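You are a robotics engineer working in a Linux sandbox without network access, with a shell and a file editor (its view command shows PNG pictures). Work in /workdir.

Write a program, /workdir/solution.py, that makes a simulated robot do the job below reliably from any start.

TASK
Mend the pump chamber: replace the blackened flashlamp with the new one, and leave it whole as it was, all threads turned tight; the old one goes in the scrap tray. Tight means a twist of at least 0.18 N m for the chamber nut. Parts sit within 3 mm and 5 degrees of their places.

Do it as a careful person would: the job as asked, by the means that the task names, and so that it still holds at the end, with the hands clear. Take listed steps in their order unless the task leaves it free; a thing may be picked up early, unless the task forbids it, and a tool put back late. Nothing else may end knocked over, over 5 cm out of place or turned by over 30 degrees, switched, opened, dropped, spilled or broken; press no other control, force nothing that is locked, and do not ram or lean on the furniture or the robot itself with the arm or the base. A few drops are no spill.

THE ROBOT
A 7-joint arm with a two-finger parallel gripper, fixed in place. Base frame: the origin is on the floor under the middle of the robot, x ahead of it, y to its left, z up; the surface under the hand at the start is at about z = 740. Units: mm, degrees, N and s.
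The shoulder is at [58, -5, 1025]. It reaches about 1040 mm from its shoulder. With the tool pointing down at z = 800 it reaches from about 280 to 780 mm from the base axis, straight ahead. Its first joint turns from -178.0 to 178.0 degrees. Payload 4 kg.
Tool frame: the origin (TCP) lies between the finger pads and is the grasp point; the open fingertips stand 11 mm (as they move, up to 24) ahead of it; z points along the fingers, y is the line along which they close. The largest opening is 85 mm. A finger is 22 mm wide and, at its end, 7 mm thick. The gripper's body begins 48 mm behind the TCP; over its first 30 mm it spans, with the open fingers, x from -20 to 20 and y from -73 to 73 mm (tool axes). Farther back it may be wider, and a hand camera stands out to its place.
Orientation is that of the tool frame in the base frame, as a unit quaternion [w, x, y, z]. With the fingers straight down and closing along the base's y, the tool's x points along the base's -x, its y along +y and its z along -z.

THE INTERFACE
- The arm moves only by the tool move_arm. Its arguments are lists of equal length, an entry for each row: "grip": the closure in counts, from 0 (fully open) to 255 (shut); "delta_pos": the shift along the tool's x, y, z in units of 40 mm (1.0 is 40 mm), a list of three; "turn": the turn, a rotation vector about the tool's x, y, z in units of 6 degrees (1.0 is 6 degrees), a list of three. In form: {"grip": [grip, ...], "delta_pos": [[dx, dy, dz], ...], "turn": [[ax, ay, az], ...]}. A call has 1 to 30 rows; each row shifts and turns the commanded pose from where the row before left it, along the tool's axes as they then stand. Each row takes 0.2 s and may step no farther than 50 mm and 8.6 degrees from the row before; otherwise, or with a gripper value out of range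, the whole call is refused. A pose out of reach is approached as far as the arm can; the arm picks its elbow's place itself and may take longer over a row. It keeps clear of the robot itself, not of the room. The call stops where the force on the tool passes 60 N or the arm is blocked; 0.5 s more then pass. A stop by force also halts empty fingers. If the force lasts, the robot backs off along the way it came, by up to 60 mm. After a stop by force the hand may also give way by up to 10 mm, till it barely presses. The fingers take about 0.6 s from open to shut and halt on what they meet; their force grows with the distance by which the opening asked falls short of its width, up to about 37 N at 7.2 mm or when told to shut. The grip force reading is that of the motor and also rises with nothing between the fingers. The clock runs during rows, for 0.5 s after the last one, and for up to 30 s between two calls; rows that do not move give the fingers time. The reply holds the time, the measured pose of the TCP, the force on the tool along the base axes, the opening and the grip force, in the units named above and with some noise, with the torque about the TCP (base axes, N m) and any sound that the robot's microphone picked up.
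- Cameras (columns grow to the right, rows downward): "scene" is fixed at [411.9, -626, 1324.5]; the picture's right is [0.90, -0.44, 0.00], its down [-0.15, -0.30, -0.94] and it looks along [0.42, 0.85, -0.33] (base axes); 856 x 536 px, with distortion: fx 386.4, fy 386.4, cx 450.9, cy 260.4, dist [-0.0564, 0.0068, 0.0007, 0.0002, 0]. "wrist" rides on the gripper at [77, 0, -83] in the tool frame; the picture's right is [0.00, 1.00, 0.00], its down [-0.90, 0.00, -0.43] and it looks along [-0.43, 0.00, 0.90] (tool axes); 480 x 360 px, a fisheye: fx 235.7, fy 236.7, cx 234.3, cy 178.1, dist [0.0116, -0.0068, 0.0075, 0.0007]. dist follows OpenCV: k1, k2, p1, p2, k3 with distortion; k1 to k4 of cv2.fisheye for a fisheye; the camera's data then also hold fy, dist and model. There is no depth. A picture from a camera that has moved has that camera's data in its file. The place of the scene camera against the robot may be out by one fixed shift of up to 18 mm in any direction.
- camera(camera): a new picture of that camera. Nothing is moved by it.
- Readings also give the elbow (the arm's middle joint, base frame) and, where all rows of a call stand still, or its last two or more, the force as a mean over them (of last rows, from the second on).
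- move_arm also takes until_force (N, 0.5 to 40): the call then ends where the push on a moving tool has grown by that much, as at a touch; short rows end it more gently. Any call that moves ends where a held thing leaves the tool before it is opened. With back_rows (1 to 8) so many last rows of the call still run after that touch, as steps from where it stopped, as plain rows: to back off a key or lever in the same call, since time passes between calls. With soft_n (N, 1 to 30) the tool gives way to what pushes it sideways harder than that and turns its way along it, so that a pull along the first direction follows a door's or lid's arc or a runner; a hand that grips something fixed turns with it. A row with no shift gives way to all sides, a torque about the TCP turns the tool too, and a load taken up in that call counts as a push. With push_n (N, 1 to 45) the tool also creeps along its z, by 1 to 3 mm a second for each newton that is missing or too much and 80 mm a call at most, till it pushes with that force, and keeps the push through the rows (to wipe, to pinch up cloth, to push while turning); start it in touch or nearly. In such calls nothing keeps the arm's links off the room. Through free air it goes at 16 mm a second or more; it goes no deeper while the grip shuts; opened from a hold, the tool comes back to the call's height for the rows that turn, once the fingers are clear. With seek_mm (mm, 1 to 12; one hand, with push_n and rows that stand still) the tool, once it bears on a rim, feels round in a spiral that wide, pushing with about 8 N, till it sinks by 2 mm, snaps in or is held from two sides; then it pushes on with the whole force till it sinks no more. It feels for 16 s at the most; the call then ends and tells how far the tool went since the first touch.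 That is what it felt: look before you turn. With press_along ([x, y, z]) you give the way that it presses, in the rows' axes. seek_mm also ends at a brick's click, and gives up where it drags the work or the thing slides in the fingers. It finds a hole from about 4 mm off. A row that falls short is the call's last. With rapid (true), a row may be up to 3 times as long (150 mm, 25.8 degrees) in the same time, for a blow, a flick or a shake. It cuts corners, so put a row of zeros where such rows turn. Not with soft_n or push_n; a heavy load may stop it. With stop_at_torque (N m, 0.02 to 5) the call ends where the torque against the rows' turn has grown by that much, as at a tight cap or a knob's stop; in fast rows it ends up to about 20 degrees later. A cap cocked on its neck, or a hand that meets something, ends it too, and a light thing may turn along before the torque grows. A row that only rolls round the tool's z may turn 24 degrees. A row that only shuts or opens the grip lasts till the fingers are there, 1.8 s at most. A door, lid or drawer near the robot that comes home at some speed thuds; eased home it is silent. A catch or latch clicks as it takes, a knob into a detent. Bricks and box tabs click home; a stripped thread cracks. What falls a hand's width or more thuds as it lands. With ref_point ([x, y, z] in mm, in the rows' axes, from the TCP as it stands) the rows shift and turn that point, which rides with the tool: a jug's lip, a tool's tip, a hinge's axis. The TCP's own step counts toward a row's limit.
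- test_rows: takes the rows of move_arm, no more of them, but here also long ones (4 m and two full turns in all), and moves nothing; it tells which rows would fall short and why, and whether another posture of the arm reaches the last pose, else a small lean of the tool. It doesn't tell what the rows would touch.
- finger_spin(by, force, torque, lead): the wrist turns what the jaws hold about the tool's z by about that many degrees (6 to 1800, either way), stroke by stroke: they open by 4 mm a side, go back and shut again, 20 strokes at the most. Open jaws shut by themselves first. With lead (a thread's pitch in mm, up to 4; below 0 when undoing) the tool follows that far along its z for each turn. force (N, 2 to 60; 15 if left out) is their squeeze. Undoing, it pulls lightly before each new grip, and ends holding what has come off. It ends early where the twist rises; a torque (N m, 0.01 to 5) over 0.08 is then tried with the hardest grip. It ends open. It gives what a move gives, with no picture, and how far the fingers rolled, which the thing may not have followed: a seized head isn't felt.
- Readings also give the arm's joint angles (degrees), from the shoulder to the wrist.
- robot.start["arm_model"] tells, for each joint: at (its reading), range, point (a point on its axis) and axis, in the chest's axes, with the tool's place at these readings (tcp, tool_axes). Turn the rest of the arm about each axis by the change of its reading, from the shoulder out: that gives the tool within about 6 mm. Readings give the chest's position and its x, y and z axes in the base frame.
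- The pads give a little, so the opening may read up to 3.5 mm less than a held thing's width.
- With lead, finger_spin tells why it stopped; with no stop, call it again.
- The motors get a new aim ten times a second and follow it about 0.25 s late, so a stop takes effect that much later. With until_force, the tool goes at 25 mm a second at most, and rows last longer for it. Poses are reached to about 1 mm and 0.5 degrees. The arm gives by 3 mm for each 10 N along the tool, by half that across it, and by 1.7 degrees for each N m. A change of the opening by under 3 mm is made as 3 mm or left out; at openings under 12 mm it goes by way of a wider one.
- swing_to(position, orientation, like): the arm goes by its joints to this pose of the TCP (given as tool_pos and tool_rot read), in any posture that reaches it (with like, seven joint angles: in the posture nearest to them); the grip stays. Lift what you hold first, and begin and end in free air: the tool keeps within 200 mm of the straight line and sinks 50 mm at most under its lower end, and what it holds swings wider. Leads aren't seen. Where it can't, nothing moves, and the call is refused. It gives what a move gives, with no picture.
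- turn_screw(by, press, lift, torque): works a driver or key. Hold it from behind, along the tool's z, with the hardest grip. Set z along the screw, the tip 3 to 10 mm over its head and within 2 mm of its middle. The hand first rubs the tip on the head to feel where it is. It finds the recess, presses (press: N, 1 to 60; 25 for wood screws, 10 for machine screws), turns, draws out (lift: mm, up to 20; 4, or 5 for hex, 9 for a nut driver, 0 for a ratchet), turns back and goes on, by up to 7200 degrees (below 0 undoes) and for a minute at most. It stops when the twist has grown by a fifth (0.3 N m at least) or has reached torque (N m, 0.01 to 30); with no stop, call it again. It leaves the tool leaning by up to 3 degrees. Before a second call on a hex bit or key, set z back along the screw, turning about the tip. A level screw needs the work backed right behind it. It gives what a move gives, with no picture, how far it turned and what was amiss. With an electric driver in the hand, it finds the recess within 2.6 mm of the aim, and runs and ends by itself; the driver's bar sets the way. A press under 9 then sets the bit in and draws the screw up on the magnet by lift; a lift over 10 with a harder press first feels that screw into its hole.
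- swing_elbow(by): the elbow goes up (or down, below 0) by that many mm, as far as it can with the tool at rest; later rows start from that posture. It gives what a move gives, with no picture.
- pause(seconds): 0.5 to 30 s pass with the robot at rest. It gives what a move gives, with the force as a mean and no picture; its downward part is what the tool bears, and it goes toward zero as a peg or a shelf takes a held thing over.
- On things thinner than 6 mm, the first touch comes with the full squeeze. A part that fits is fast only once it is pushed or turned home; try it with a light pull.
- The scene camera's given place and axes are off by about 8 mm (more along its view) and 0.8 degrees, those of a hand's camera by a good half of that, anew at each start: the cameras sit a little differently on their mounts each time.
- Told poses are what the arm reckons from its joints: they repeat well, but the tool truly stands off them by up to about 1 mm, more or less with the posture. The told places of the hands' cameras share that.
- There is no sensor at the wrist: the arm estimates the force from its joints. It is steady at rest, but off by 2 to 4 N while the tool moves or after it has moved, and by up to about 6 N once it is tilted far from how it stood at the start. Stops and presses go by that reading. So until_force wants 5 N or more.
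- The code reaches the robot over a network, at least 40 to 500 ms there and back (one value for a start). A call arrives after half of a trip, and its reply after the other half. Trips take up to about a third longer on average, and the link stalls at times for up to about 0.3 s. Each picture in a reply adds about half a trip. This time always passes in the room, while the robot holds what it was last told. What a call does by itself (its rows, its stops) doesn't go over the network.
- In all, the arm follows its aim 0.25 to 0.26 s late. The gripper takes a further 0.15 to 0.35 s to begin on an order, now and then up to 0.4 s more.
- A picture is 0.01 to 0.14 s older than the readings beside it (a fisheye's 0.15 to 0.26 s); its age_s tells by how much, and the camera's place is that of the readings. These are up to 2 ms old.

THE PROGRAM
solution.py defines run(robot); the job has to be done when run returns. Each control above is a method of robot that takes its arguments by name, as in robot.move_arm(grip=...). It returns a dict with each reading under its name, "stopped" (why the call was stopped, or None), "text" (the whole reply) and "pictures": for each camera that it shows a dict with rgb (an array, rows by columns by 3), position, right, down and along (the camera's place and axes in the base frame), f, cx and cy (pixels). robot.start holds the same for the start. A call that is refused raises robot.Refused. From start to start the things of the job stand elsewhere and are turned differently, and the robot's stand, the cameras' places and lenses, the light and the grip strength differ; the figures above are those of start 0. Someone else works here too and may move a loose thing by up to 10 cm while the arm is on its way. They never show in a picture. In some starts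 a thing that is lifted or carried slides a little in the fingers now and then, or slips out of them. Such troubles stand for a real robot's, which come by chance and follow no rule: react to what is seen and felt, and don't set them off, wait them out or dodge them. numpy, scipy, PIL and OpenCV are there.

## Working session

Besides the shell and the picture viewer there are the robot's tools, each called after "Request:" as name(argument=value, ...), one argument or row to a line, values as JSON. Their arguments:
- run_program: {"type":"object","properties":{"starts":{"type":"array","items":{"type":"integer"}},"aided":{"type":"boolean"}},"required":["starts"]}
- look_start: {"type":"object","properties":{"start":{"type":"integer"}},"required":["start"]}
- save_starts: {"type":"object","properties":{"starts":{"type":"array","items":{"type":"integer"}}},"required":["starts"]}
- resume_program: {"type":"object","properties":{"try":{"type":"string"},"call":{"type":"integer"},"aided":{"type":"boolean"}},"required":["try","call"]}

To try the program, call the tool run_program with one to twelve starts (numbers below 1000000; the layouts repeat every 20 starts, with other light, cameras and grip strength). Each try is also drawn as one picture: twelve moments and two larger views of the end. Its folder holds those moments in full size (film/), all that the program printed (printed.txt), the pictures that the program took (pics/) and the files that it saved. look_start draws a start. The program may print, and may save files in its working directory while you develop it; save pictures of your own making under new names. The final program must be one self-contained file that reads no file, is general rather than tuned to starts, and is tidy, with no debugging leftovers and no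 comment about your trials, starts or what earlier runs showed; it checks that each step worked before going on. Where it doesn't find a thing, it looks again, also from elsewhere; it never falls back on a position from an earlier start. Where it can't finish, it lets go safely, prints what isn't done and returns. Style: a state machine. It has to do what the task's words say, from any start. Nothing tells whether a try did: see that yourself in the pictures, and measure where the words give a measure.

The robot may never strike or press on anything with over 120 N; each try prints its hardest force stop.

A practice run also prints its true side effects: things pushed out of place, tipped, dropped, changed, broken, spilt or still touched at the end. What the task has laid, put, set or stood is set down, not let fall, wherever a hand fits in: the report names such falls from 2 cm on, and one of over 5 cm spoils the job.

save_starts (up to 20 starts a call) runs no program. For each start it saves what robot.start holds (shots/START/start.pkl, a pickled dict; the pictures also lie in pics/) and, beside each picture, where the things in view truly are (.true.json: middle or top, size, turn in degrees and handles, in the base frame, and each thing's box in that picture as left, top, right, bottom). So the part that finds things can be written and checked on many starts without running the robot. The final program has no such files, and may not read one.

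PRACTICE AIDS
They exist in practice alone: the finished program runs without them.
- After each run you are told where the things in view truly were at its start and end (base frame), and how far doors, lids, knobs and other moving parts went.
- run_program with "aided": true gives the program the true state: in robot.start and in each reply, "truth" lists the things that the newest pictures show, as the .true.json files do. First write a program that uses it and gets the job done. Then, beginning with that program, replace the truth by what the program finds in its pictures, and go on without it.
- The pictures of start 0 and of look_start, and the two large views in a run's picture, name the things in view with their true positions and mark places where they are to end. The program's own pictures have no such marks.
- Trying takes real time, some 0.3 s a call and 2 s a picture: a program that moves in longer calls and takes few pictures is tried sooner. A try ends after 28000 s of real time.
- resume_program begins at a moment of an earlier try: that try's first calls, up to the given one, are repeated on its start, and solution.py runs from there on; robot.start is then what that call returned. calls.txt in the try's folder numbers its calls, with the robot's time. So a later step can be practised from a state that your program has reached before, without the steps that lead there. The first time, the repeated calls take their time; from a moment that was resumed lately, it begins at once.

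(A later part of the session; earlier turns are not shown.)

Request:
run_program(
  starts=[1,2,3,4,5,6,7,8,9,10,11,13],
  aided=true,
)

```text
start 1: the program ran to its end; ended at 506 s after 328 calls; force stops 0; side effects: none; picture: runs/019_start1/film.png
truly, at the start (base frame, mm): new flashlamp middle [486.0, -323.0, 746.0], turned 136.0 degrees; chamber cover middle [490.0, -20.0, 783.0], turned -90.0 degrees; chamber nut middle [490.0, 61.0, 808.0], turned -90.0 degrees; chamber nut middle [490.0, -101.0, 808.0], turned -90.0 degrees; scrap tray top [581.0, 213.0, 744.0], turned -119.0 degrees; pump chamber leaflet middle [778.0, -122.0, 873.0], turned -90.0 degrees
truly, at the end (base frame, mm): chamber cover middle [490.0, -20.0, 783.0], turned -90.0 degrees; chamber nut middle [490.0, 61.0, 814.0], turned 101.0 degrees; chamber nut middle [490.0, -101.0, 814.0], turned 91.0 degrees; blackened flashlamp middle [583.0, 212.0, 750.0], turned -119.0 degrees; scrap tray top [581.0, 213.0, 744.0], turned -119.0 degrees; pump chamber leaflet middle [778.0, -122.0, 873.0], turned -90.0 degrees; scrap tray middle [581.0, 213.0, 751.0], turned -119.0 degrees
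touch 824.7
nut [[-1, 1, 20, 1, 15.0], [-1, 0, 19, 1, 14.0], [-1, 0, 20, 1, 14.0], [0, 0, 19, 0, 14.0]] end [1. 1. 0.] 91.0 0
nut [[0, 0, 19, 0, 14.0], [0, 0, 19, 0, 15.0], [0, 0, 19, 0, 14.0], [0, 0, 19, 0, 14.0]] end [0. 0. 0.] 101.0 0
cover [[0, 0, 21, 0, 36.0], [0, 1, 21, 0, 36.0], [0, 0, 21, 0, 35.0], [0, 0, 21, 0, 36.0]] end [ 0.   0.  -0.5] -90.0 0
lamp [486.0, -323.0, 746.0] [ 486. -323.  746.] tray [ 91. 233. 751.]
refl [[0, 0, 18, 0, 30.0], [1, 0, 17, 0, 30.0], [1, 0, 17, 0, 30.0], [1, 0, 17, 0, 30.0]] end [0. 0. 0.] -90.0 0
black [[0, 1, 20, 2, 13.0], [0, 0, 19, 2, 13.0], [1, 0, 20, 2, 13.0], [0, 0, 20, 2, 12.0]] end [ 2. -1.  0.] -119.0 24
new [[1, 0, 18, 1, 12.0], [0, 0, 18, 1, 12.0], [0, 0, 18, 1, 13.0], [1, 0, 18, 1, 12.0]] end [ 0. -1.  0.] -90.0 5
refl [[0, 0, 17, 0, 30.0], [-1, 0, 18, 0, 30.0], [-1, 0, 18, 0, 30.0], [-1, 0, 18, 0, 30.0]] end [0. 0. 0.] -90.0 0
cover [[1, 0, 21, 0, 35.0], [0, 0, 21, 0, 35.0], [0, 0, 21, 0, 35.0], [0, 1, 21, 0, 35.0]] end [ 0.   0.  -0.5] -90.0 0
nut [[0, 0, 19, 1, 15.0], [0, 0, 19, 1, 15.0], [1, 0, 19, 1, 15.0], [1, 0, 19, 0, 14.0]] end [0. 0. 0.] 101.0 0
nut [[-1, 0, 20, 0, 14.0], [0, 0, 20, 0, 14.0], [0, 0, 20, 0, 14.0], [0, 0, 20, 0, 14.0]] end [0. 0. 0.] 91.0 0
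err sd [0.53 0.39 0.54 0.16 0.13 0.19 0.  ]

start 2: the program ran to its end; ended at 576 s after 335 calls; force stops 0; side effects: none; picture: runs/019_start2/film.png
truly, at the start (base frame, mm): new flashlamp middle [585.0, -15.0, 746.0], turned 114.0 degrees; chamber cover middle [490.0, -20.0, 783.0], turned -90.0 degrees; chamber nut middle [490.0, 61.0, 808.0], turned -90.0 degrees; chamber nut middle [490.0, -101.0, 808.0], turned -90.0 degrees; scrap tray top [573.0, 225.0, 744.0], turned -107.0 degrees; pump chamber leaflet middle [782.0, -125.0, 873.0], turned -92.0 degrees
truly, at the end (base frame, mm): chamber cover middle [490.0, -20.0, 783.0], turned -90.0 degrees; chamber nut middle [490.0, 61.0, 814.0], turned 88.0 degrees; chamber nut middle [490.0, -101.0, 814.0], turned 86.0 degrees; blackened flashlamp middle [571.0, 225.0, 750.0], turned -107.0 degrees; scrap tray top [573.0, 225.0, 744.0], turned -107.0 degrees; pump chamber leaflet middle [782.0, -125.0, 873.0], turned -92.0 degrees; scrap tray middle [573.0, 225.0, 751.0], turned -107.0 degrees
touch 824.6
nut [[0, 0, 20, 0, 14.0], [1, 0, 20, 0, 14.0], [0, 0, 20, 0, 14.0], [0, 0, 20, 0, 14.0]] end [0. 0. 0.] 87.0 0
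nut [[0, 0, 19, 0, 14.0], [0, 0, 19, 0, 14.0], [0, 0, 20, 0, 14.0], [0, 0, 19, 0, 14.0]] end [0. 1. 0.] 88.0 0
cover [[0, 0, 22, 1, 37.0], [0, 0, 21, 1, 37.0], [1, 0, 21, 0, 35.0], [1, 0, 22, 0, 35.0]] end [ 0.   0.  -0.5] -90.0 0
lamp [585.0, -15.0, 746.0] [585. -15. 746.] tray [ 83. 245. 751.]
refl [[0, 0, 18, 0, 30.0], [0, 0, 18, 0, 30.0], [0, 0, 18, 0, 31.0], [-1, -1, 18, 0, 30.0]] end [ 0. -1.  0.] -90.0 0
black [[0, -1, 20, 0, 12.0], [1, 0, 20, 1, 14.0], [0, 0, 19, 0, 13.0], [0, 0, 20, 0, 12.0]] end [-2.  0.  0.] -107.0 24
new [[-1, 0, 19, 0, 12.0], [-1, 0, 20, 0, 12.0], [-1, 0, 19, 0, 12.0], [-1, 0, 20, 0, 12.0]] end [0. 0. 0.] -90.0 10
refl [[0, 0, 18, 0, 30.0], [0, 0, 17, 1, 30.0], [1, 0, 17, 1, 31.0], [0, 0, 17, 0, 30.0]] end [0. 2. 0.] -90.0 0
cover [[0, 0, 21, 0, 35.0], [-1, 0, 21, 0, 35.0], [0, -1, 21, 0, 35.0], [-1, 0, 21, 0, 35.0]] end [ 0.   0.  -0.5] -90.0 0
nut [[0, 0, 20, 0, 14.0], [-1, 0, 20, 0, 14.0], [0, 0, 20, 0, 14.0], [0, 0, 20, 0, 14.0]] end [0. 0. 0.] 88.0 0
nut [[0, 0, 19, 0, 14.0], [0, 0, 19, 0, 14.0], [0, 0, 19, 0, 14.0], [0, 0, 20, 0, 14.0]] end [0. 0. 0.] 86.0 0
err sd [0.44 0.35 0.37 0.14 0.12 0.16 0.  ]

start 3: the program ran to its end; ended at 530 s after 337 calls; force stops 0; side effects: none; picture: runs/019_start3/film.png
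truly, at the start (base frame, mm): new flashlamp middle [497.0, -231.0, 746.0], turned -63.0 degrees; chamber cover middle [540.0, -20.0, 783.0], turned -90.0 degrees; chamber nut middle [540.0, 61.0, 808.0], turned -90.0 degrees; chamber nut middle [540.0, -101.0, 808.0], turned -90.0 degrees; scrap tray top [659.0, 249.0, 744.0], turned -94.0 degrees; yellow lens cap middle [445.0, 392.0, 746.0], turned -90.0 degrees; blue lens cap middle [509.0, 392.0, 746.0], turned -90.0 degrees; red lens cap middle [573.0, 392.0, 746.0], turned -90.0 degrees; purple lens cap middle [637.0, 392.0, 746.0], turned -90.0 degrees; scrap tray middle [659.0, 249.0, 751.0], turned -94.0 degrees
truly, at the end (base frame, mm): chamber cover middle [539.0, -20.0, 783.0], turned -90.0 degrees; chamber nut middle [540.0, 61.0, 814.0], turned 92.0 degrees; chamber nut middle [540.0, -101.0, 814.0], turned 94.0 degrees; blackened flashlamp middle [662.0, 249.0, 750.0], turned -94.0 degrees; scrap tray top [659.0, 249.0, 744.0], turned -94.0 degrees; pump chamber leaflet middle [841.0, -131.0, 873.0], turned -91.0 degrees; scrap tray middle [659.0, 249.0, 751.0], turned -94.0 degrees
touch 824.8
nut [[-1, 0, 19, 0, 14.0], [0, 0, 19, 0, 14.0], [0, 0, 19, 0, 14.0], [-1, 0, 19, 0, 14.0]] end [ 0. -1.  0.] 95.0 0
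nut [[0, 0, 19, 0, 15.0], [0, 0, 19, 0, 14.0], [-1, 0, 19, 0, 14.0], [0, 0, 19, 0, 14.0]] end [0. 0. 0.] 92.0 0
cover [[0, 0, 21, 0, 35.0], [0, 0, 22, 0, 36.0], [0, 0, 21, 0, 35.0], [1, 0, 22, 0, 35.0]] end [ 0.  -1.  -0.5] -90.0 0
lamp [497.0, -231.0, 746.0] [ 497. -231.  746.] tray [119. 269. 751.]
refl [[-1, 0, 19, 0, 30.0], [0, 0, 18, 0, 30.0], [-1, 0, 18, 0, 30.0], [0, 0, 18, 0, 30.0]] end [ 0. -1.  0.] -90.0 0
black [[1, 0, 20, 0, 12.0], [0, -1, 20, 0, 12.0], [0, 0, 20, 0, 12.0], [0, 0, 20, 0, 12.0]] end [3. 0. 0.] -94.0 24
MOVED3 395.8 new [ 497. -231.  746.] [ 445. -219.  746.] -53.0
new [[0, 0, 20, 57, 17.0], [0, 0, 20, 57, 17.0], [0, 0, 20, 57, 17.0], [0, 0, 19, 57, 16.0]] end [0. 0. 0.] -90.0 56
refl [[0, 0, 18, 0, 30.0], [0, 0, 18, 0, 30.0], [0, 0, 18, 0, 30.0], [0, 0, 18, 0, 30.0]] end [0. 0. 0.] -90.0 0
cover [[0, 0, 22, 0, 35.0], [-1, 0, 21, 0, 35.0], [-1, 0, 22, 0, 36.0], [-1, 0, 21, 0, 35.0]] end [-1.   0.  -0.5] -90.0 0
nut [[0, 0, 19, 0, 14.0], [0, 0, 19, 0, 14.0], [0, 0, 19, 0, 14.0], [0, 0, 18, 0, 14.0]] end [0. 0. 0.] 92.0 0
nut [[0, -1, 18, 0, 14.0], [0, 0, 18, 0, 14.0], [0, 0, 19, 0, 14.0], [0, 0, 19, 0, 14.0]] end [0. 0. 0.] 94.0 0
err sd [0.36 0.35 0.47 0.09 0.15 0.16 0.  ]

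start 4: the program ran to its end; ended at 606 s after 328 calls; force stops 0; side effects: none; picture: runs/019_start4/film.png
truly, at the start (base frame, mm): new flashlamp middle [518.0, -173.0, 746.0], turned -1.0 degrees; chamber cover middle [490.0, -20.0, 783.0], turned -90.0 degrees; chamber nut middle [490.0, 61.0, 808.0], turned -90.0 degrees; chamber nut middle [490.0, -101.0, 808.0], turned -90.0 degrees; scrap tray top [602.0, 165.0, 744.0], turned -73.0 degrees; pump chamber leaflet middle [804.0, -133.0, 873.0], turned -84.0 degrees; scrap tray middle [602.0, 165.0, 751.0], turned -73.0 degrees
truly, at the end (base frame, mm): chamber cover middle [489.0, -20.0, 783.0], turned -90.0 degrees; chamber nut middle [490.0, 61.0, 814.0], turned 95.0 degrees; chamber nut middle [490.0, -101.0, 814.0], turned 91.0 degrees; blackened flashlamp middle [604.0, 166.0, 750.0], turned -73.0 degrees; scrap tray top [602.0, 165.0, 744.0], turned -73.0 degrees; pump chamber leaflet middle [804.0, -133.0, 873.0], turned -84.0 degrees; scrap tray middle [602.0, 165.0, 751.0], turned -73.0 degrees
touch 824.7
nut [[0, 0, 19, 0, 14.0], [0, -1, 19, 0, 14.0], [1, 0, 19, 0, 14.0], [0, 0, 19, 0, 14.0]] end [0. 0. 0.] 92.0 0
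nut [[0, 0, 20, 0, 14.0], [0, 0, 20, 0, 14.0], [0, 0, 19, 0, 14.0], [0, 0, 19, 0, 14.0]] end [0. 0. 0.] 94.0 0
cover [[1, 1, 21, 1, 35.0], [1, 0, 22, 1, 35.0], [0, 1, 22, 1, 36.0], [1, 0, 22, 0, 35.0]] end [ 0.  -1.  -0.5] -90.0 0
lamp [518.0, -173.0, 746.0] [ 518. -173.  746.] tray [112. 185. 751.]
refl [[0, 0, 18, 0, 30.0], [0, 0, 17, 0, 31.0], [0, 0, 18, 0, 31.0], [0, 0, 18, 0, 30.0]] end [0. 0. 0.] -90.0 0
black [[0, 1, 19, 1, 13.0], [0, 0, 19, 1, 12.0], [1, 1, 19, 1, 12.0], [1, 1, 19, 1, 12.0]] end [2. 1. 0.] -73.0 24
new [[0, 1, 19, 1, 13.0], [0, 1, 20, 1, 13.0], [0, 0, 19, 1, 12.0], [0, 1, 19, 1, 12.0]] end [-1.  0.  0.] -90.0 11
refl [[0, 0, 18, 0, 30.0], [0, 1, 18, 0, 30.0], [0, 0, 18, 0, 30.0], [0, 1, 18, 0, 30.0]] end [ 0. -1.  0.] -90.0 0
cover [[0, 0, 21, 0, 35.0], [0, 1, 22, 0, 35.0], [0, 1, 22, 0, 35.0], [0, 0, 21, 0, 35.0]] end [-1.   0.  -0.5] -90.0 0
nut [[-1, 1, 19, 0, 14.0], [0, 0, 18, 0, 14.0], [0, 0, 18, 0, 14.0], [-1, 0, 19, 0, 14.0]] end [0. 0. 0.] 95.0 0
nut [[0, -1, 19, 0, 14.0], [0, 0, 19, 1, 14.0], [0, -1, 19, 1, 14.0], [0, 0, 19, 0, 14.0]] end [0. 0. 0.] 91.0 0
err sd [0.45 0.37 0.39 0.12 0.14 0.2  0.  ]

start 5: the program ran to its end; ended at 519 s after 336 calls; force stops 0; side effects: none; picture: runs/019_start5/film.png
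truly, at the start (base frame, mm): new flashlamp middle [619.0, -120.0, 746.0], turned 58.0 degrees; chamber cover middle [540.0, 30.0, 783.0], turned -90.0 degrees; chamber nut middle [540.0, 111.0, 808.0], turned -90.0 degrees; chamber nut middle [540.0, -51.0, 808.0], turned -90.0 degrees; scrap tray top [564.0, 305.0, 744.0], turned -54.0 degrees
truly, at the end (base frame, mm): chamber cover middle [540.0, 30.0, 783.0], turned -90.0 degrees; chamber nut middle [540.0, 111.0, 814.0], turned 93.0 degrees; chamber nut middle [540.0, -51.0, 814.0], turned 93.0 degrees; blackened flashlamp middle [563.0, 305.0, 750.0], turned -54.0 degrees; scrap tray top [564.0, 305.0, 744.0], turned -54.0 degrees; pump chamber leaflet middle [813.0, -85.0, 873.0], turned -87.0 degrees; scrap tray middle [564.0, 305.0, 751.0], turned -54.0 degrees
touch 825.0
nut [[0, 0, 19, 0, 14.0], [0, -1, 19, 0, 14.0], [1, 0, 18, 0, 14.0], [1, 0, 19, 0, 14.0]] end [0. 0. 0.] 92.0 0
nut [[0, 0, 20, 0, 14.0], [0, 1, 20, 0, 14.0], [0, 0, 20, 0, 14.0], [0, 0, 20, 0, 14.0]] end [ 0. -1.  0.] 92.0 0
cover [[0, 1, 22, 0, 35.0], [0, 1, 21, 0, 35.0], [0, 0, 22, 0, 35.0], [1, 1, 22, 0, 35.0]] end [ 1.   0.  -0.5] -90.0 0
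lamp [619.0, -120.0, 746.0] [ 619. -120.  746.] tray [ 24. 275. 751.]
refl [[1, 0, 18, 0, 30.0], [0, 0, 18, 0, 30.0], [1, 0, 18, 0, 30.0], [1, 1, 18, 0, 30.0]] end [0. 0. 0.] -90.0 0
black [[0, 0, 19, 4, 13.0], [-1, 0, 20, 4, 13.0], [0, 0, 20, 4, 13.0], [-1, 0, 19, 4, 12.0]] end [-1.  0.  0.] -54.0 4
new [[-1, 0, 19, 1, 12.0], [0, 0, 18, 1, 13.0], [0, -1, 19, 1, 13.0], [-1, 0, 19, 1, 12.0]] end [ 0. -1.  0.] -90.0 11
refl [[0, 1, 19, 0, 30.0], [-1, 0, 18, 1, 30.0], [-1, 0, 19, 1, 31.0], [-1, 0, 18, 1, 30.0]] end [0. 0. 0.] -90.0 0
cover [[0, 0, 22, 0, 35.0], [0, 1, 22, 0, 35.0], [-1, 0, 22, 0, 35.0], [-1, 0, 21, 0, 35.0]] end [ 0.   0.  -0.5] -90.0 0
nut [[-1, 1, 19, 1, 15.0], [-1, 0, 19, 1, 14.0], [-2, 0, 19, 1, 14.0], [-1, 0, 19, 0, 14.0]] end [0. 0. 0.] 93.0 0
nut [[-1, 0, 19, 0, 14.0], [-1, 0, 18, 0, 14.0], [0, -1, 19, 0, 14.0], [-1, 0, 19, 0, 14.0]] end [0. 0. 0.] 93.0 0
err sd [0.41 0.43 0.42 0.1  0.15 0.14 0.  ]

start 6: the program ran to its end; ended at 553 s after 342 calls; force stops 0; side effects: none; picture: runs/019_start6/film.png
truly, at the start (base frame, mm): new flashlamp middle [517.0, -149.0, 746.0], turned -116.0 degrees; chamber cover middle [590.0, 30.0, 783.0], turned -90.0 degrees; chamber nut middle [590.0, 111.0, 808.0], turned -90.0 degrees; chamber nut middle [590.0, -51.0, 808.0], turned -90.0 degrees; scrap tray top [657.0, 263.0, 744.0], turned -126.0 degrees; pump chamber leaflet middle [868.0, -83.0, 873.0], turned -86.0 degrees
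truly, at the end (base frame, mm): chamber cover middle [591.0, 30.0, 783.0], turned -90.0 degrees; chamber nut middle [590.0, 111.0, 814.0], turned 93.0 degrees; chamber nut middle [590.0, -51.0, 814.0], turned 92.0 degrees; blackened flashlamp middle [655.0, 265.0, 750.0], turned -126.0 degrees; scrap tray top [657.0, 263.0, 744.0], turned -126.0 degrees; pump chamber leaflet middle [868.0, -83.0, 873.0], turned -86.0 degrees; scrap tray middle [657.0, 263.0, 751.0], turned -126.0 degrees
touch 825.2
nut [[0, 0, 19, 0, 14.0], [-1, 0, 19, 0, 14.0], [0, 0, 19, 0, 14.0], [0, 0, 19, 0, 14.0]] end [0. 0. 0.] 92.0 0
nut [[0, 0, 20, 0, 14.0], [0, 0, 20, 0, 14.0], [0, 0, 19, 0, 14.0], [0, 0, 20, 0, 14.0]] end [ 0. -1.  0.] 93.0 0
cover [[0, 0, 21, 0, 35.0], [0, 0, 21, 0, 35.0], [0, 0, 22, 0, 35.0], [0, 1, 21, 0, 35.0]] end [ 0.   0.  -0.5] -90.0 0
lamp [517.0, -149.0, 746.0] [ 517. -149.  746.] tray [ 67. 233. 751.]
refl [[0, 0, 18, 0, 30.0], [0, 1, 19, 0, 30.0], [0, 0, 18, 0, 30.0], [0, 1, 18, 0, 30.0]] end [0. 0. 0.] -90.0 0
black [[1, 0, 20, 0, 12.0], [1, 0, 20, 0, 12.0], [1, 0, 20, 0, 12.0], [1, 0, 20, 0, 12.0]] end [-2.  2.  0.] -126.0 24
new [[1, 0, 19, 4, 13.0], [0, 0, 20, 4, 13.0], [0, 0, 19, 4, 13.0], [0, 0, 19, 4, 12.0]] end [0. 0. 0.] -90.0 4
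refl [[1, 0, 17, 0, 31.0], [0, 0, 17, 0, 30.0], [0, -1, 18, 0, 30.0], [0, 0, 18, 1, 30.0]] end [0. 0. 0.] -90.0 0
cover [[0, 0, 22, 0, 35.0], [-1, 0, 21, 0, 35.0], [-1, 0, 22, 0, 36.0], [-1, 0, 21, 0, 36.0]] end [ 1.   0.  -0.5] -90.0 0
nut [[0, 0, 20, 0, 14.0], [0, 0, 19, 0, 14.0], [0, 0, 20, 0, 14.0], [-1, 0, 19, 0, 14.0]] end [0. 0. 0.] 93.0 0
MOVED3 527.8 nut [495. -92. 747.] [493.  -9. 747.] 91.0
nut [[0, 0, 19, 0, 15.0], [0, 0, 19, 0, 14.0], [0, 0, 19, 0, 14.0], [0, 0, 19, 0, 14.0]] end [0. 0. 0.] 92.0 0
err sd [0.57 0.36 0.42 0.13 0.13 0.19 0.  ]

start 7: the program ran to its end; ended at 682 s after 328 calls; force stops 0; side effects: none; picture: runs/019_start7/film.png
truly, at the start (base frame, mm): new flashlamp middle [494.0, -199.0, 746.0], turned 80.0 degrees; chamber cover middle [540.0, -20.0, 783.0], turned -90.0 degrees; chamber nut middle [540.0, 61.0, 808.0], turned -90.0 degrees; chamber nut middle [540.0, -101.0, 808.0], turned -90.0 degrees; scrap tray top [645.0, 229.0, 744.0], turned -98.0 degrees; pump chamber leaflet middle [827.0, -137.0, 873.0], turned -92.0 degrees
truly, at the end (base frame, mm): chamber cover middle [540.0, -20.0, 783.0], turned -90.0 degrees; chamber nut middle [540.0, 61.0, 814.0], turned 100.0 degrees; chamber nut middle [540.0, -101.0, 814.0], turned 87.0 degrees; blackened flashlamp middle [645.0, 230.0, 750.0], turned -98.0 degrees; scrap tray top [645.0, 229.0, 744.0], turned -98.0 degrees; pump chamber leaflet middle [827.0, -137.0, 873.0], turned -92.0 degrees; scrap tray middle [645.0, 229.0, 751.0], turned -98.0 degrees
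touch 824.2
nut [[0, 0, 19, 0, 14.0], [0, 0, 19, 0, 14.0], [-1, 0, 19, 0, 14.0], [-1, 0, 20, 0, 14.0]] end [1. 0. 0.] 88.0 0
nut [[0, 0, 19, 0, 14.0], [0, 0, 20, 1, 15.0], [0, 0, 19, 0, 14.0], [0, 0, 19, 0, 14.0]] end [0. 0. 0.] 100.0 0
cover [[-1, 0, 21, 0, 36.0], [-1, 1, 22, 0, 35.0], [-1, 1, 21, 0, 36.0], [0, 0, 21, 0, 36.0]] end [ 0.  -1.  -0.5] -90.0 0
lamp [494.0, -199.0, 746.0] [ 494. -199.  746.] tray [105. 249. 751.]
refl [[0, 0, 18, 0, 31.0], [1, 0, 16, 1, 31.0], [0, 0, 17, 1, 30.0], [0, 0, 17, 1, 30.0]] end [0. 0. 0.] -90.0 0
black [[0, 0, 20, 3, 13.0], [0, 0, 19, 3, 13.0], [0, 0, 19, 3, 13.0], [0, 0, 20, 3, 12.0]] end [0. 1. 0.] -98.0 4
new [[1, 1, 19, 0, 12.0], [1, 0, 19, 0, 12.0], [1, 0, 19, 0, 13.0], [2, 0, 19, 0, 12.0]] end [0. 1. 0.] -90.0 8
refl [[0, 0, 18, 0, 30.0], [-1, 0, 18, 0, 31.0], [0, 1, 19, 0, 31.0], [0, 0, 18, 0, 30.0]] end [0. 0. 0.] -90.0 0
cover [[0, 0, 22, 0, 35.0], [0, 1, 21, 0, 35.0], [0, 0, 22, 0, 35.0], [0, 0, 21, 0, 35.0]] end [ 0.   0.  -0.5] -90.0 0
nut [[0, 0, 20, 0, 15.0], [1, 0, 19, 0, 14.0], [1, 0, 20, 0, 14.0], [1, 0, 19, 0, 14.0]] end [0. 0. 0.] 100.0 0
nut [[0, 0, 20, 0, 15.0], [0, 0, 20, 0, 14.0], [1, 0, 19, 0, 14.0], [1, 0, 20, 0, 14.0]] end [0. 0. 0.] 87.0 0
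err sd [0.36 0.36 0.41 0.15 0.14 0.09 0.  ]

start 8: the program ran to its end; ended at 517 s after 338 calls; force stops 0; side effects: none; picture: runs/019_start8/film.png
truly, at the start (base frame, mm): new flashlamp middle [650.0, 23.0, 746.0], turned 147.0 degrees; chamber cover middle [540.0, 80.0, 783.0], turned -90.0 degrees; chamber nut middle [540.0, 161.0, 808.0], turned -90.0 degrees; chamber nut middle [540.0, -1.0, 808.0], turned -90.0 degrees; scrap tray top [624.0, 354.0, 744.0], turned -83.0 degrees; scrap tray middle [624.0, 354.0, 751.0], turned -83.0 degrees; yellow lens cap middle [445.0, 492.0, 746.0], turned -90.0 degrees; blue lens cap middle [509.0, 492.0, 746.0], turned -90.0 degrees
truly, at the end (base frame, mm): chamber cover middle [541.0, 80.0, 783.0], turned -90.0 degrees; chamber nut middle [540.0, 161.0, 814.0], turned 92.0 degrees; chamber nut middle [540.0, -1.0, 814.0], turned 99.0 degrees; blackened flashlamp middle [618.0, 353.0, 750.0], turned -83.0 degrees; scrap tray top [624.0, 354.0, 744.0], turned -83.0 degrees; pump chamber leaflet middle [845.0, -32.0, 873.0], turned -90.0 degrees; scrap tray middle [624.0, 354.0, 751.0], turned -83.0 degrees
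touch 824.6
nut [[-1, 0, 19, 0, 14.0], [-1, 0, 18, 1, 14.0], [0, 0, 18, 1, 14.0], [-1, 1, 18, 0, 14.0]] end [0. 0. 0.] 98.0 0
nut [[0, 0, 19, 0, 14.0], [-1, 0, 19, 0, 14.0], [-1, -1, 19, 0, 14.0], [0, 0, 19, 0, 14.0]] end [0. 0. 0.] 92.0 0
cover [[0, -1, 21, 1, 36.0], [0, -1, 21, 0, 35.0], [0, 0, 22, 1, 35.0], [0, -1, 21, 0, 36.0]] end [ 1.   1.  -0.5] -90.0 0
lamp [650.0, 23.0, 746.0] [650.  23. 746.] tray [ 84. 274. 751.]
refl [[0, 0, 18, 0, 30.0], [0, 0, 18, 0, 31.0], [0, 0, 18, 0, 31.0], [0, 0, 18, 0, 30.0]] end [1. 0. 0.] -90.0 0
black [[0, 0, 20, 0, 12.0], [0, 0, 19, 0, 12.0], [0, 0, 19, 0, 12.0], [-1, 0, 19, 0, 12.0]] end [-6. -1.  0.] -83.0 56
new [[0, 1, 19, 0, 12.0], [0, 0, 19, 0, 12.0], [-1, -1, 19, 0, 12.0], [-1, -1, 19, 0, 12.0]] end [0. 0. 0.] -90.0 0
refl [[-1, -1, 19, 0, 30.0], [0, -1, 19, 0, 30.0], [0, 0, 18, 0, 30.0], [0, 0, 18, 0, 30.0]] end [0. 0. 0.] -90.0 0
cover [[0, 0, 21, 0, 35.0], [1, 0, 21, 0, 35.0], [1, 0, 21, 0, 35.0], [1, -1, 20, 0, 35.0]] end [ 1.   0.  -0.5] -90.0 0
nut [[1, 0, 19, 0, 14.0], [0, -1, 19, 0, 14.0], [1, 0, 20, 0, 15.0], [1, 0, 19, 0, 14.0]] end [0. 0. 0.] 92.0 0
nut [[0, 0, 19, 1, 15.0], [0, 1, 19, 0, 14.0], [1, 0, 19, 0, 14.0], [0, 0, 19, 0, 14.0]] end [0. 0. 0.] 99.0 0
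err sd [0.48 0.37 0.38 0.13 0.16 0.18 0.  ]

start 9: the program ran to its end; ended at 532 s after 333 calls; force stops 0; side effects: none; picture: runs/019_start9/film.png
truly, at the start (base frame, mm): new flashlamp middle [672.0, 54.0, 746.0], turned -77.0 degrees; chamber cover middle [540.0, 80.0, 783.0], turned -90.0 degrees; chamber nut middle [540.0, 161.0, 808.0], turned -90.0 degrees; chamber nut middle [540.0, -1.0, 808.0], turned -90.0 degrees; scrap tray top [604.0, 312.0, 744.0], turned -122.0 degrees
truly, at the end (base frame, mm): chamber cover middle [540.0, 81.0, 783.0], turned -90.0 degrees; chamber nut middle [540.0, 161.0, 814.0], turned 89.0 degrees; chamber nut middle [540.0, -1.0, 814.0], turned 89.0 degrees; blackened flashlamp middle [602.0, 313.0, 750.0], turned -122.0 degrees; scrap tray top [604.0, 312.0, 744.0], turned -122.0 degrees; pump chamber leaflet middle [820.0, -26.0, 873.0], turned -87.0 degrees; scrap tray middle [604.0, 312.0, 751.0], turned -122.0 degrees
touch 824.7
nut [[0, 0, 19, 0, 14.0], [0, 0, 20, 0, 15.0], [0, 0, 20, 0, 14.0], [0, 0, 20, 0, 14.0]] end [0. 0. 0.] 89.0 0
nut [[0, 0, 19, 0, 14.0], [0, 0, 19, 0, 14.0], [0, -1, 19, 0, 14.0], [0, 0, 19, 0, 14.0]] end [0. 0. 0.] 89.0 0
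cover [[0, 0, 22, 0, 35.0], [0, 0, 21, 0, 35.0], [1, 0, 21, 0, 35.0], [1, 0, 21, 0, 35.0]] end [ 0.   0.  -0.5] -90.0 0
lamp [672.0, 54.0, 746.0] [672.  54. 746.] tray [ 64. 232. 751.]
refl [[1, 0, 18, 0, 30.0], [1, 0, 17, 0, 30.0], [1, -1, 17, 0, 30.0], [1, 0, 18, 0, 30.0]] end [0. 1. 0.] -90.0 0
black [[1, -1, 19, 1, 12.0], [1, 0, 19, 1, 12.0], [0, 0, 19, 1, 13.0], [0, 0, 19, 1, 12.0]] end [-2.  1.  0.] -122.0 24
new [[0, 0, 19, 0, 12.0], [0, 0, 20, 0, 13.0], [1, 0, 20, 0, 13.0], [0, 0, 20, 0, 12.0]] end [0. 0. 0.] -90.0 0
refl [[0, -1, 18, 0, 31.0], [0, -1, 18, 0, 31.0], [0, 0, 18, 0, 30.0], [0, 0, 18, 0, 30.0]] end [0. 0. 0.] -90.0 0
cover [[-1, 0, 23, 0, 35.0], [-1, 0, 22, 0, 36.0], [-1, 0, 22, 0, 35.0], [-1, 0, 21, 0, 35.0]] end [ 0.   1.  -0.5] -90.0 0
nut [[-1, 0, 19, 0, 14.0], [-2, 0, 19, 0, 14.0], [-1, 0, 20, 0, 14.0], [-2, 0, 19, 0, 14.0]] end [0. 0. 0.] 89.0 0
nut [[0, 0, 19, 0, 14.0], [-1, 0, 19, 0, 14.0], [0, 0, 19, 0, 14.0], [0, 0, 19, 0, 14.0]] end [0. 0. 0.] 89.0 0
err sd [0.42 0.4  0.34 0.15 0.11 0.15 0.  ]

start 10: the program ran to its end; ended at 498 s after 335 calls; force stops 0; side effects: none; picture: runs/019_start10/film.png
truly, at the start (base frame, mm): new flashlamp middle [631.0, -120.0, 746.0], turned -136.0 degrees; chamber cover middle [540.0, -20.0, 783.0], turned -90.0 degrees; chamber nut middle [540.0, 61.0, 808.0], turned -90.0 degrees; chamber nut middle [540.0, -101.0, 808.0], turned -90.0 degrees; scrap tray top [658.0, 264.0, 744.0], turned -72.0 degrees; yellow lens cap middle [445.0, 392.0, 746.0], turned -90.0 degrees; blue lens cap middle [509.0, 392.0, 746.0], turned -90.0 degrees; red lens cap middle [573.0, 392.0, 746.0], turned -90.0 degrees
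truly, at the end (base frame, mm): chamber cover middle [540.0, -19.0, 783.0], turned -90.0 degrees; chamber nut middle [540.0, 61.0, 814.0], turned 96.0 degrees; chamber nut middle [540.0, -101.0, 814.0], turned 101.0 degrees; blackened flashlamp middle [661.0, 265.0, 750.0], turned -72.0 degrees; scrap tray top [658.0, 264.0, 744.0], turned -72.0 degrees; pump chamber leaflet middle [860.0, -133.0, 873.0], turned -88.0 degrees; scrap tray middle [658.0, 264.0, 751.0], turned -72.0 degrees
touch 825.0
nut [[0, 0, 19, 0, 15.0], [1, 0, 19, 0, 14.0], [0, 0, 18, 0, 14.0], [1, 0, 18, 0, 14.0]] end [0. 0. 0.] 101.0 0
nut [[0, 0, 18, 0, 15.0], [0, 0, 18, 0, 15.0], [0, 0, 18, 0, 14.0], [0, 0, 18, 0, 14.0]] end [1. 0. 0.] 96.0 0
cover [[0, 0, 22, 1, 35.0], [0, 0, 21, 1, 35.0], [0, 0, 22, 1, 35.0], [-1, 0, 21, 0, 35.0]] end [ 0.   1.  -0.5] -90.0 0
lamp [631.0, -120.0, 746.0] [ 631. -120.  746.] tray [118. 284. 751.]
refl [[0, 0, 18, 0, 30.0], [0, 0, 18, 0, 30.0], [1, 0, 18, 1, 31.0], [0, 0, 18, 0, 30.0]] end [0. 0. 0.] -90.0 0
black [[0, 0, 20, 0, 12.0], [1, 0, 19, 0, 12.0], [0, -1, 20, 0, 12.0], [1, 0, 20, 0, 12.0]] end [3. 1. 0.] -72.0 24
new [[1, -1, 19, 1, 12.0], [0, 0, 19, 3, 13.0], [1, 0, 20, 3, 13.0], [1, 0, 19, 3, 13.0]] end [0. 0. 0.] -90.0 13
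refl [[0, 0, 18, 0, 30.0], [0, 0, 19, 0, 30.0], [0, -1, 18, 0, 30.0], [0, 0, 18, 0, 30.0]] end [0. 0. 0.] -90.0 0
cover [[0, 0, 21, 0, 35.0], [1, 0, 21, 0, 35.0], [1, 0, 22, 0, 35.0], [0, 0, 21, 0, 35.0]] end [ 0.   1.  -0.5] -90.0 0
nut [[0, -1, 19, 0, 14.0], [0, 0, 19, 0, 14.0], [0, 0, 19, 0, 14.0], [0, 0, 19, 0, 14.0]] end [0. 0. 0.] 96.0 0
nut [[0, 0, 20, 0, 14.0], [0, 1, 20, 0, 14.0], [0, 0, 20, 0, 14.0], [0, 0, 20, 0, 14.0]] end [0. 0. 0.] 101.0 0
err sd [0.45 0.34 0.39 0.16 0.18 0.19 0.  ]

start 11: the program ran to its end; ended at 534 s after 350 calls; force stops 0; side effects: none; picture: runs/019_start11/film.png
truly, at the start (base frame, mm): new flashlamp middle [652.0, -266.0, 746.0], turned 116.0 degrees; chamber cover middle [640.0, -70.0, 783.0], turned -90.0 degrees; chamber nut middle [640.0, 11.0, 808.0], turned -90.0 degrees; chamber nut middle [640.0, -151.0, 808.0], turned -90.0 degrees; scrap tray top [755.0, 207.0, 744.0], turned -75.0 degrees
truly, at the end (base frame, mm): chamber cover middle [641.0, -70.0, 783.0], turned -90.0 degrees; chamber nut middle [640.0, 11.0, 814.0], turned 91.0 degrees; chamber nut middle [640.0, -151.0, 814.0], turned 89.0 degrees; blackened flashlamp middle [753.0, 207.0, 750.0], turned -75.0 degrees; pump chamber leaflet middle [941.0, -174.0, 873.0], turned -90.0 degrees; scrap tray middle [755.0, 207.0, 751.0], turned -75.0 degrees
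touch 825.0
nut [[0, 0, 19, 0, 14.0], [0, 0, 19, 0, 14.0], [0, 0, 19, 0, 14.0], [0, -1, 19, 0, 14.0]] end [0. 0. 0.] 89.0 0
nut [[1, 0, 20, 0, 14.0], [0, 0, 19, 0, 14.0], [1, 1, 20, 0, 14.0], [1, 0, 19, 0, 14.0]] end [0. 0. 0.] 91.0 0
cover [[1, 0, 22, 0, 35.0], [1, 0, 29, 0, 36.0], [0, 0, 29, 0, 36.0], [1, 0, 29, 0, 35.0]] end [ 0.  -1.  -0.5] -90.0 0
lamp [652.0, -266.0, 746.0] [ 652. -266.  746.] tray [115. 277. 751.]
refl [[0, 0, 17, 0, 30.0], [0, 0, 18, 0, 30.0], [0, 0, 18, 0, 30.0], [0, 0, 18, 0, 30.0]] end [0. 0. 0.] -90.0 0
black [[1, 0, 19, 0, 12.0], [1, 0, 19, 0, 12.0], [1, 0, 19, 0, 12.0], [0, 0, 19, 0, 12.0]] end [-2.  0.  0.] -75.0 24
new [[0, 0, 19, 0, 12.0], [0, 0, 20, 1, 13.0], [0, 0, 19, 1, 12.0], [-1, 0, 20, 1, 12.0]] end [ 0. -1.  0.] -90.0 1
refl [[0, 0, 19, 0, 30.0], [0, 0, 19, 0, 30.0], [0, 0, 19, 0, 30.0], [-1, 0, 19, 0, 30.0]] end [0. 0. 0.] -90.0 0
STOP 447.8 stopped in row 6: the held thing left the tool; the commanded pose is now the measured one [544.5, -70.6, 825.4] 34.8
LOST 450.1 cover up [[0, -4, 68, 0, 35.0]] tool [544.5 -70.6 825.2] now [549. -71. 757.] -89.0 0 [740.0, 775.0]
cover [[0, 0, 21, 0, 35.0], [0, 0, 22, 0, 37.0], [0, 0, 21, 0, 36.0], [0, 0, 21, 0, 35.0]] end [ 1.   0.  -0.5] -90.0 0
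nut [[0, 0, 19, 0, 14.0], [0, 0, 20, 0, 14.0], [0, 0, 20, 0, 14.0], [0, 0, 20, 0, 14.0]] end [0. 0. 0.] 91.0 0
nut [[-1, 0, 20, 0, 14.0], [-1, 0, 19, 0, 14.0], [-1, -1, 20, 0, 14.0], [-1, 0, 20, 0, 14.0]] end [0. 0. 0.] 89.0 0
err sd [0.44 0.34 0.39 0.12 0.13 0.14 0.  ]

start 13: the program ran to its end; ended at 499 s after 337 calls; force stops 0; side effects: none; picture: runs/019_start13/film.png
truly, at the start (base frame, mm): new flashlamp middle [566.0, 8.0, 746.0], turned -87.0 degrees; chamber cover middle [440.0, 30.0, 783.0], turned -90.0 degrees; chamber nut middle [440.0, 111.0, 808.0], turned -90.0 degrees; chamber nut middle [440.0, -51.0, 808.0], turned -90.0 degrees; scrap tray top [501.0, 294.0, 744.0], turned -98.0 degrees; scrap tray middle [501.0, 294.0, 751.0], turned -98.0 degrees; blue lens cap middle [409.0, 442.0, 746.0], turned -90.0 degrees; red lens cap middle [473.0, 442.0, 746.0], turned -90.0 degrees; yellow lens cap middle [345.0, 442.0, 746.0], turned -90.0 degrees
truly, at the end (base frame, mm): chamber cover middle [440.0, 30.0, 783.0], turned -90.0 degrees; chamber nut middle [440.0, 111.0, 814.0], turned 92.0 degrees; chamber nut middle [440.0, -51.0, 814.0], turned 90.0 degrees; pump chamber leaflet middle [731.0, -75.0, 873.0], turned -93.0 degrees; scrap tray middle [501.0, 294.0, 751.0], turned -98.0 degrees
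touch 824.9
nut [[0, 0, 19, 0, 14.0], [-1, 1, 18, 0, 14.0], [0, 1, 19, 0, 14.0], [0, 0, 18, 0, 14.0]] end [0. 1. 0.] 90.0 0
nut [[1, 0, 20, 0, 14.0], [0, 0, 20, 0, 14.0], [0, 0, 20, 0, 14.0], [0, 0, 20, 0, 14.0]] end [0. 0. 0.] 92.0 0
cover [[0, 0, 21, 0, 35.0], [0, 0, 21, 0, 35.0], [0, 0, 22, 0, 36.0], [-1, -1, 21, 0, 35.0]] end [ 1.   1.  -0.5] -90.0 0
lamp [566.0, 8.0, 746.0] [566.   8. 746.] tray [ 61. 264. 751.]
refl [[0, 0, 18, 0, 30.0], [1, 0, 18, 0, 31.0], [0, -1, 18, 0, 31.0], [0, 0, 18, 0, 30.0]] end [ 0. -1.  0.] -90.0 0
black [[0, 0, 20, 1, 12.0], [-1, 0, 20, 1, 14.0], [0, 0, 20, 1, 12.0], [0, 0, 20, 1, 12.0]] end [-2.  1.  0.] -98.0 24
new [[-1, 1, 20, 2, 13.0], [0, 0, 21, 2, 12.0], [0, 0, 21, 2, 13.0], [0, 0, 21, 2, 12.0]] end [ 0. -1.  0.] -90.0 11
refl [[1, -1, 18, 0, 30.0], [0, 0, 18, 0, 30.0], [0, 0, 18, 0, 30.0], [0, 0, 18, 0, 30.0]] end [0. 0. 0.] -90.0 0
cover [[1, 0, 21, 0, 35.0], [1, 0, 21, 0, 35.0], [1, 0, 22, 0, 35.0], [0, 0, 22, 0, 35.0]] end [ 0.   0.  -0.5] -90.0 0
nut [[1, 0, 19, 0, 14.0], [0, 0, 19, 0, 14.0], [0, 0, 19, 0, 15.0], [1, 0, 19, 0, 14.0]] end [0. 0. 0.] 92.0 0
nut [[0, 0, 19, 0, 14.0], [0, 0, 19, 0, 14.0], [0, 0, 19, 0, 14.0], [0, 0, 19, 0, 14.0]] end [0. 0. 0.] 90.0 0
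err sd [0.57 0.28 0.46 0.17 0.12 0.17 0.  ]
```

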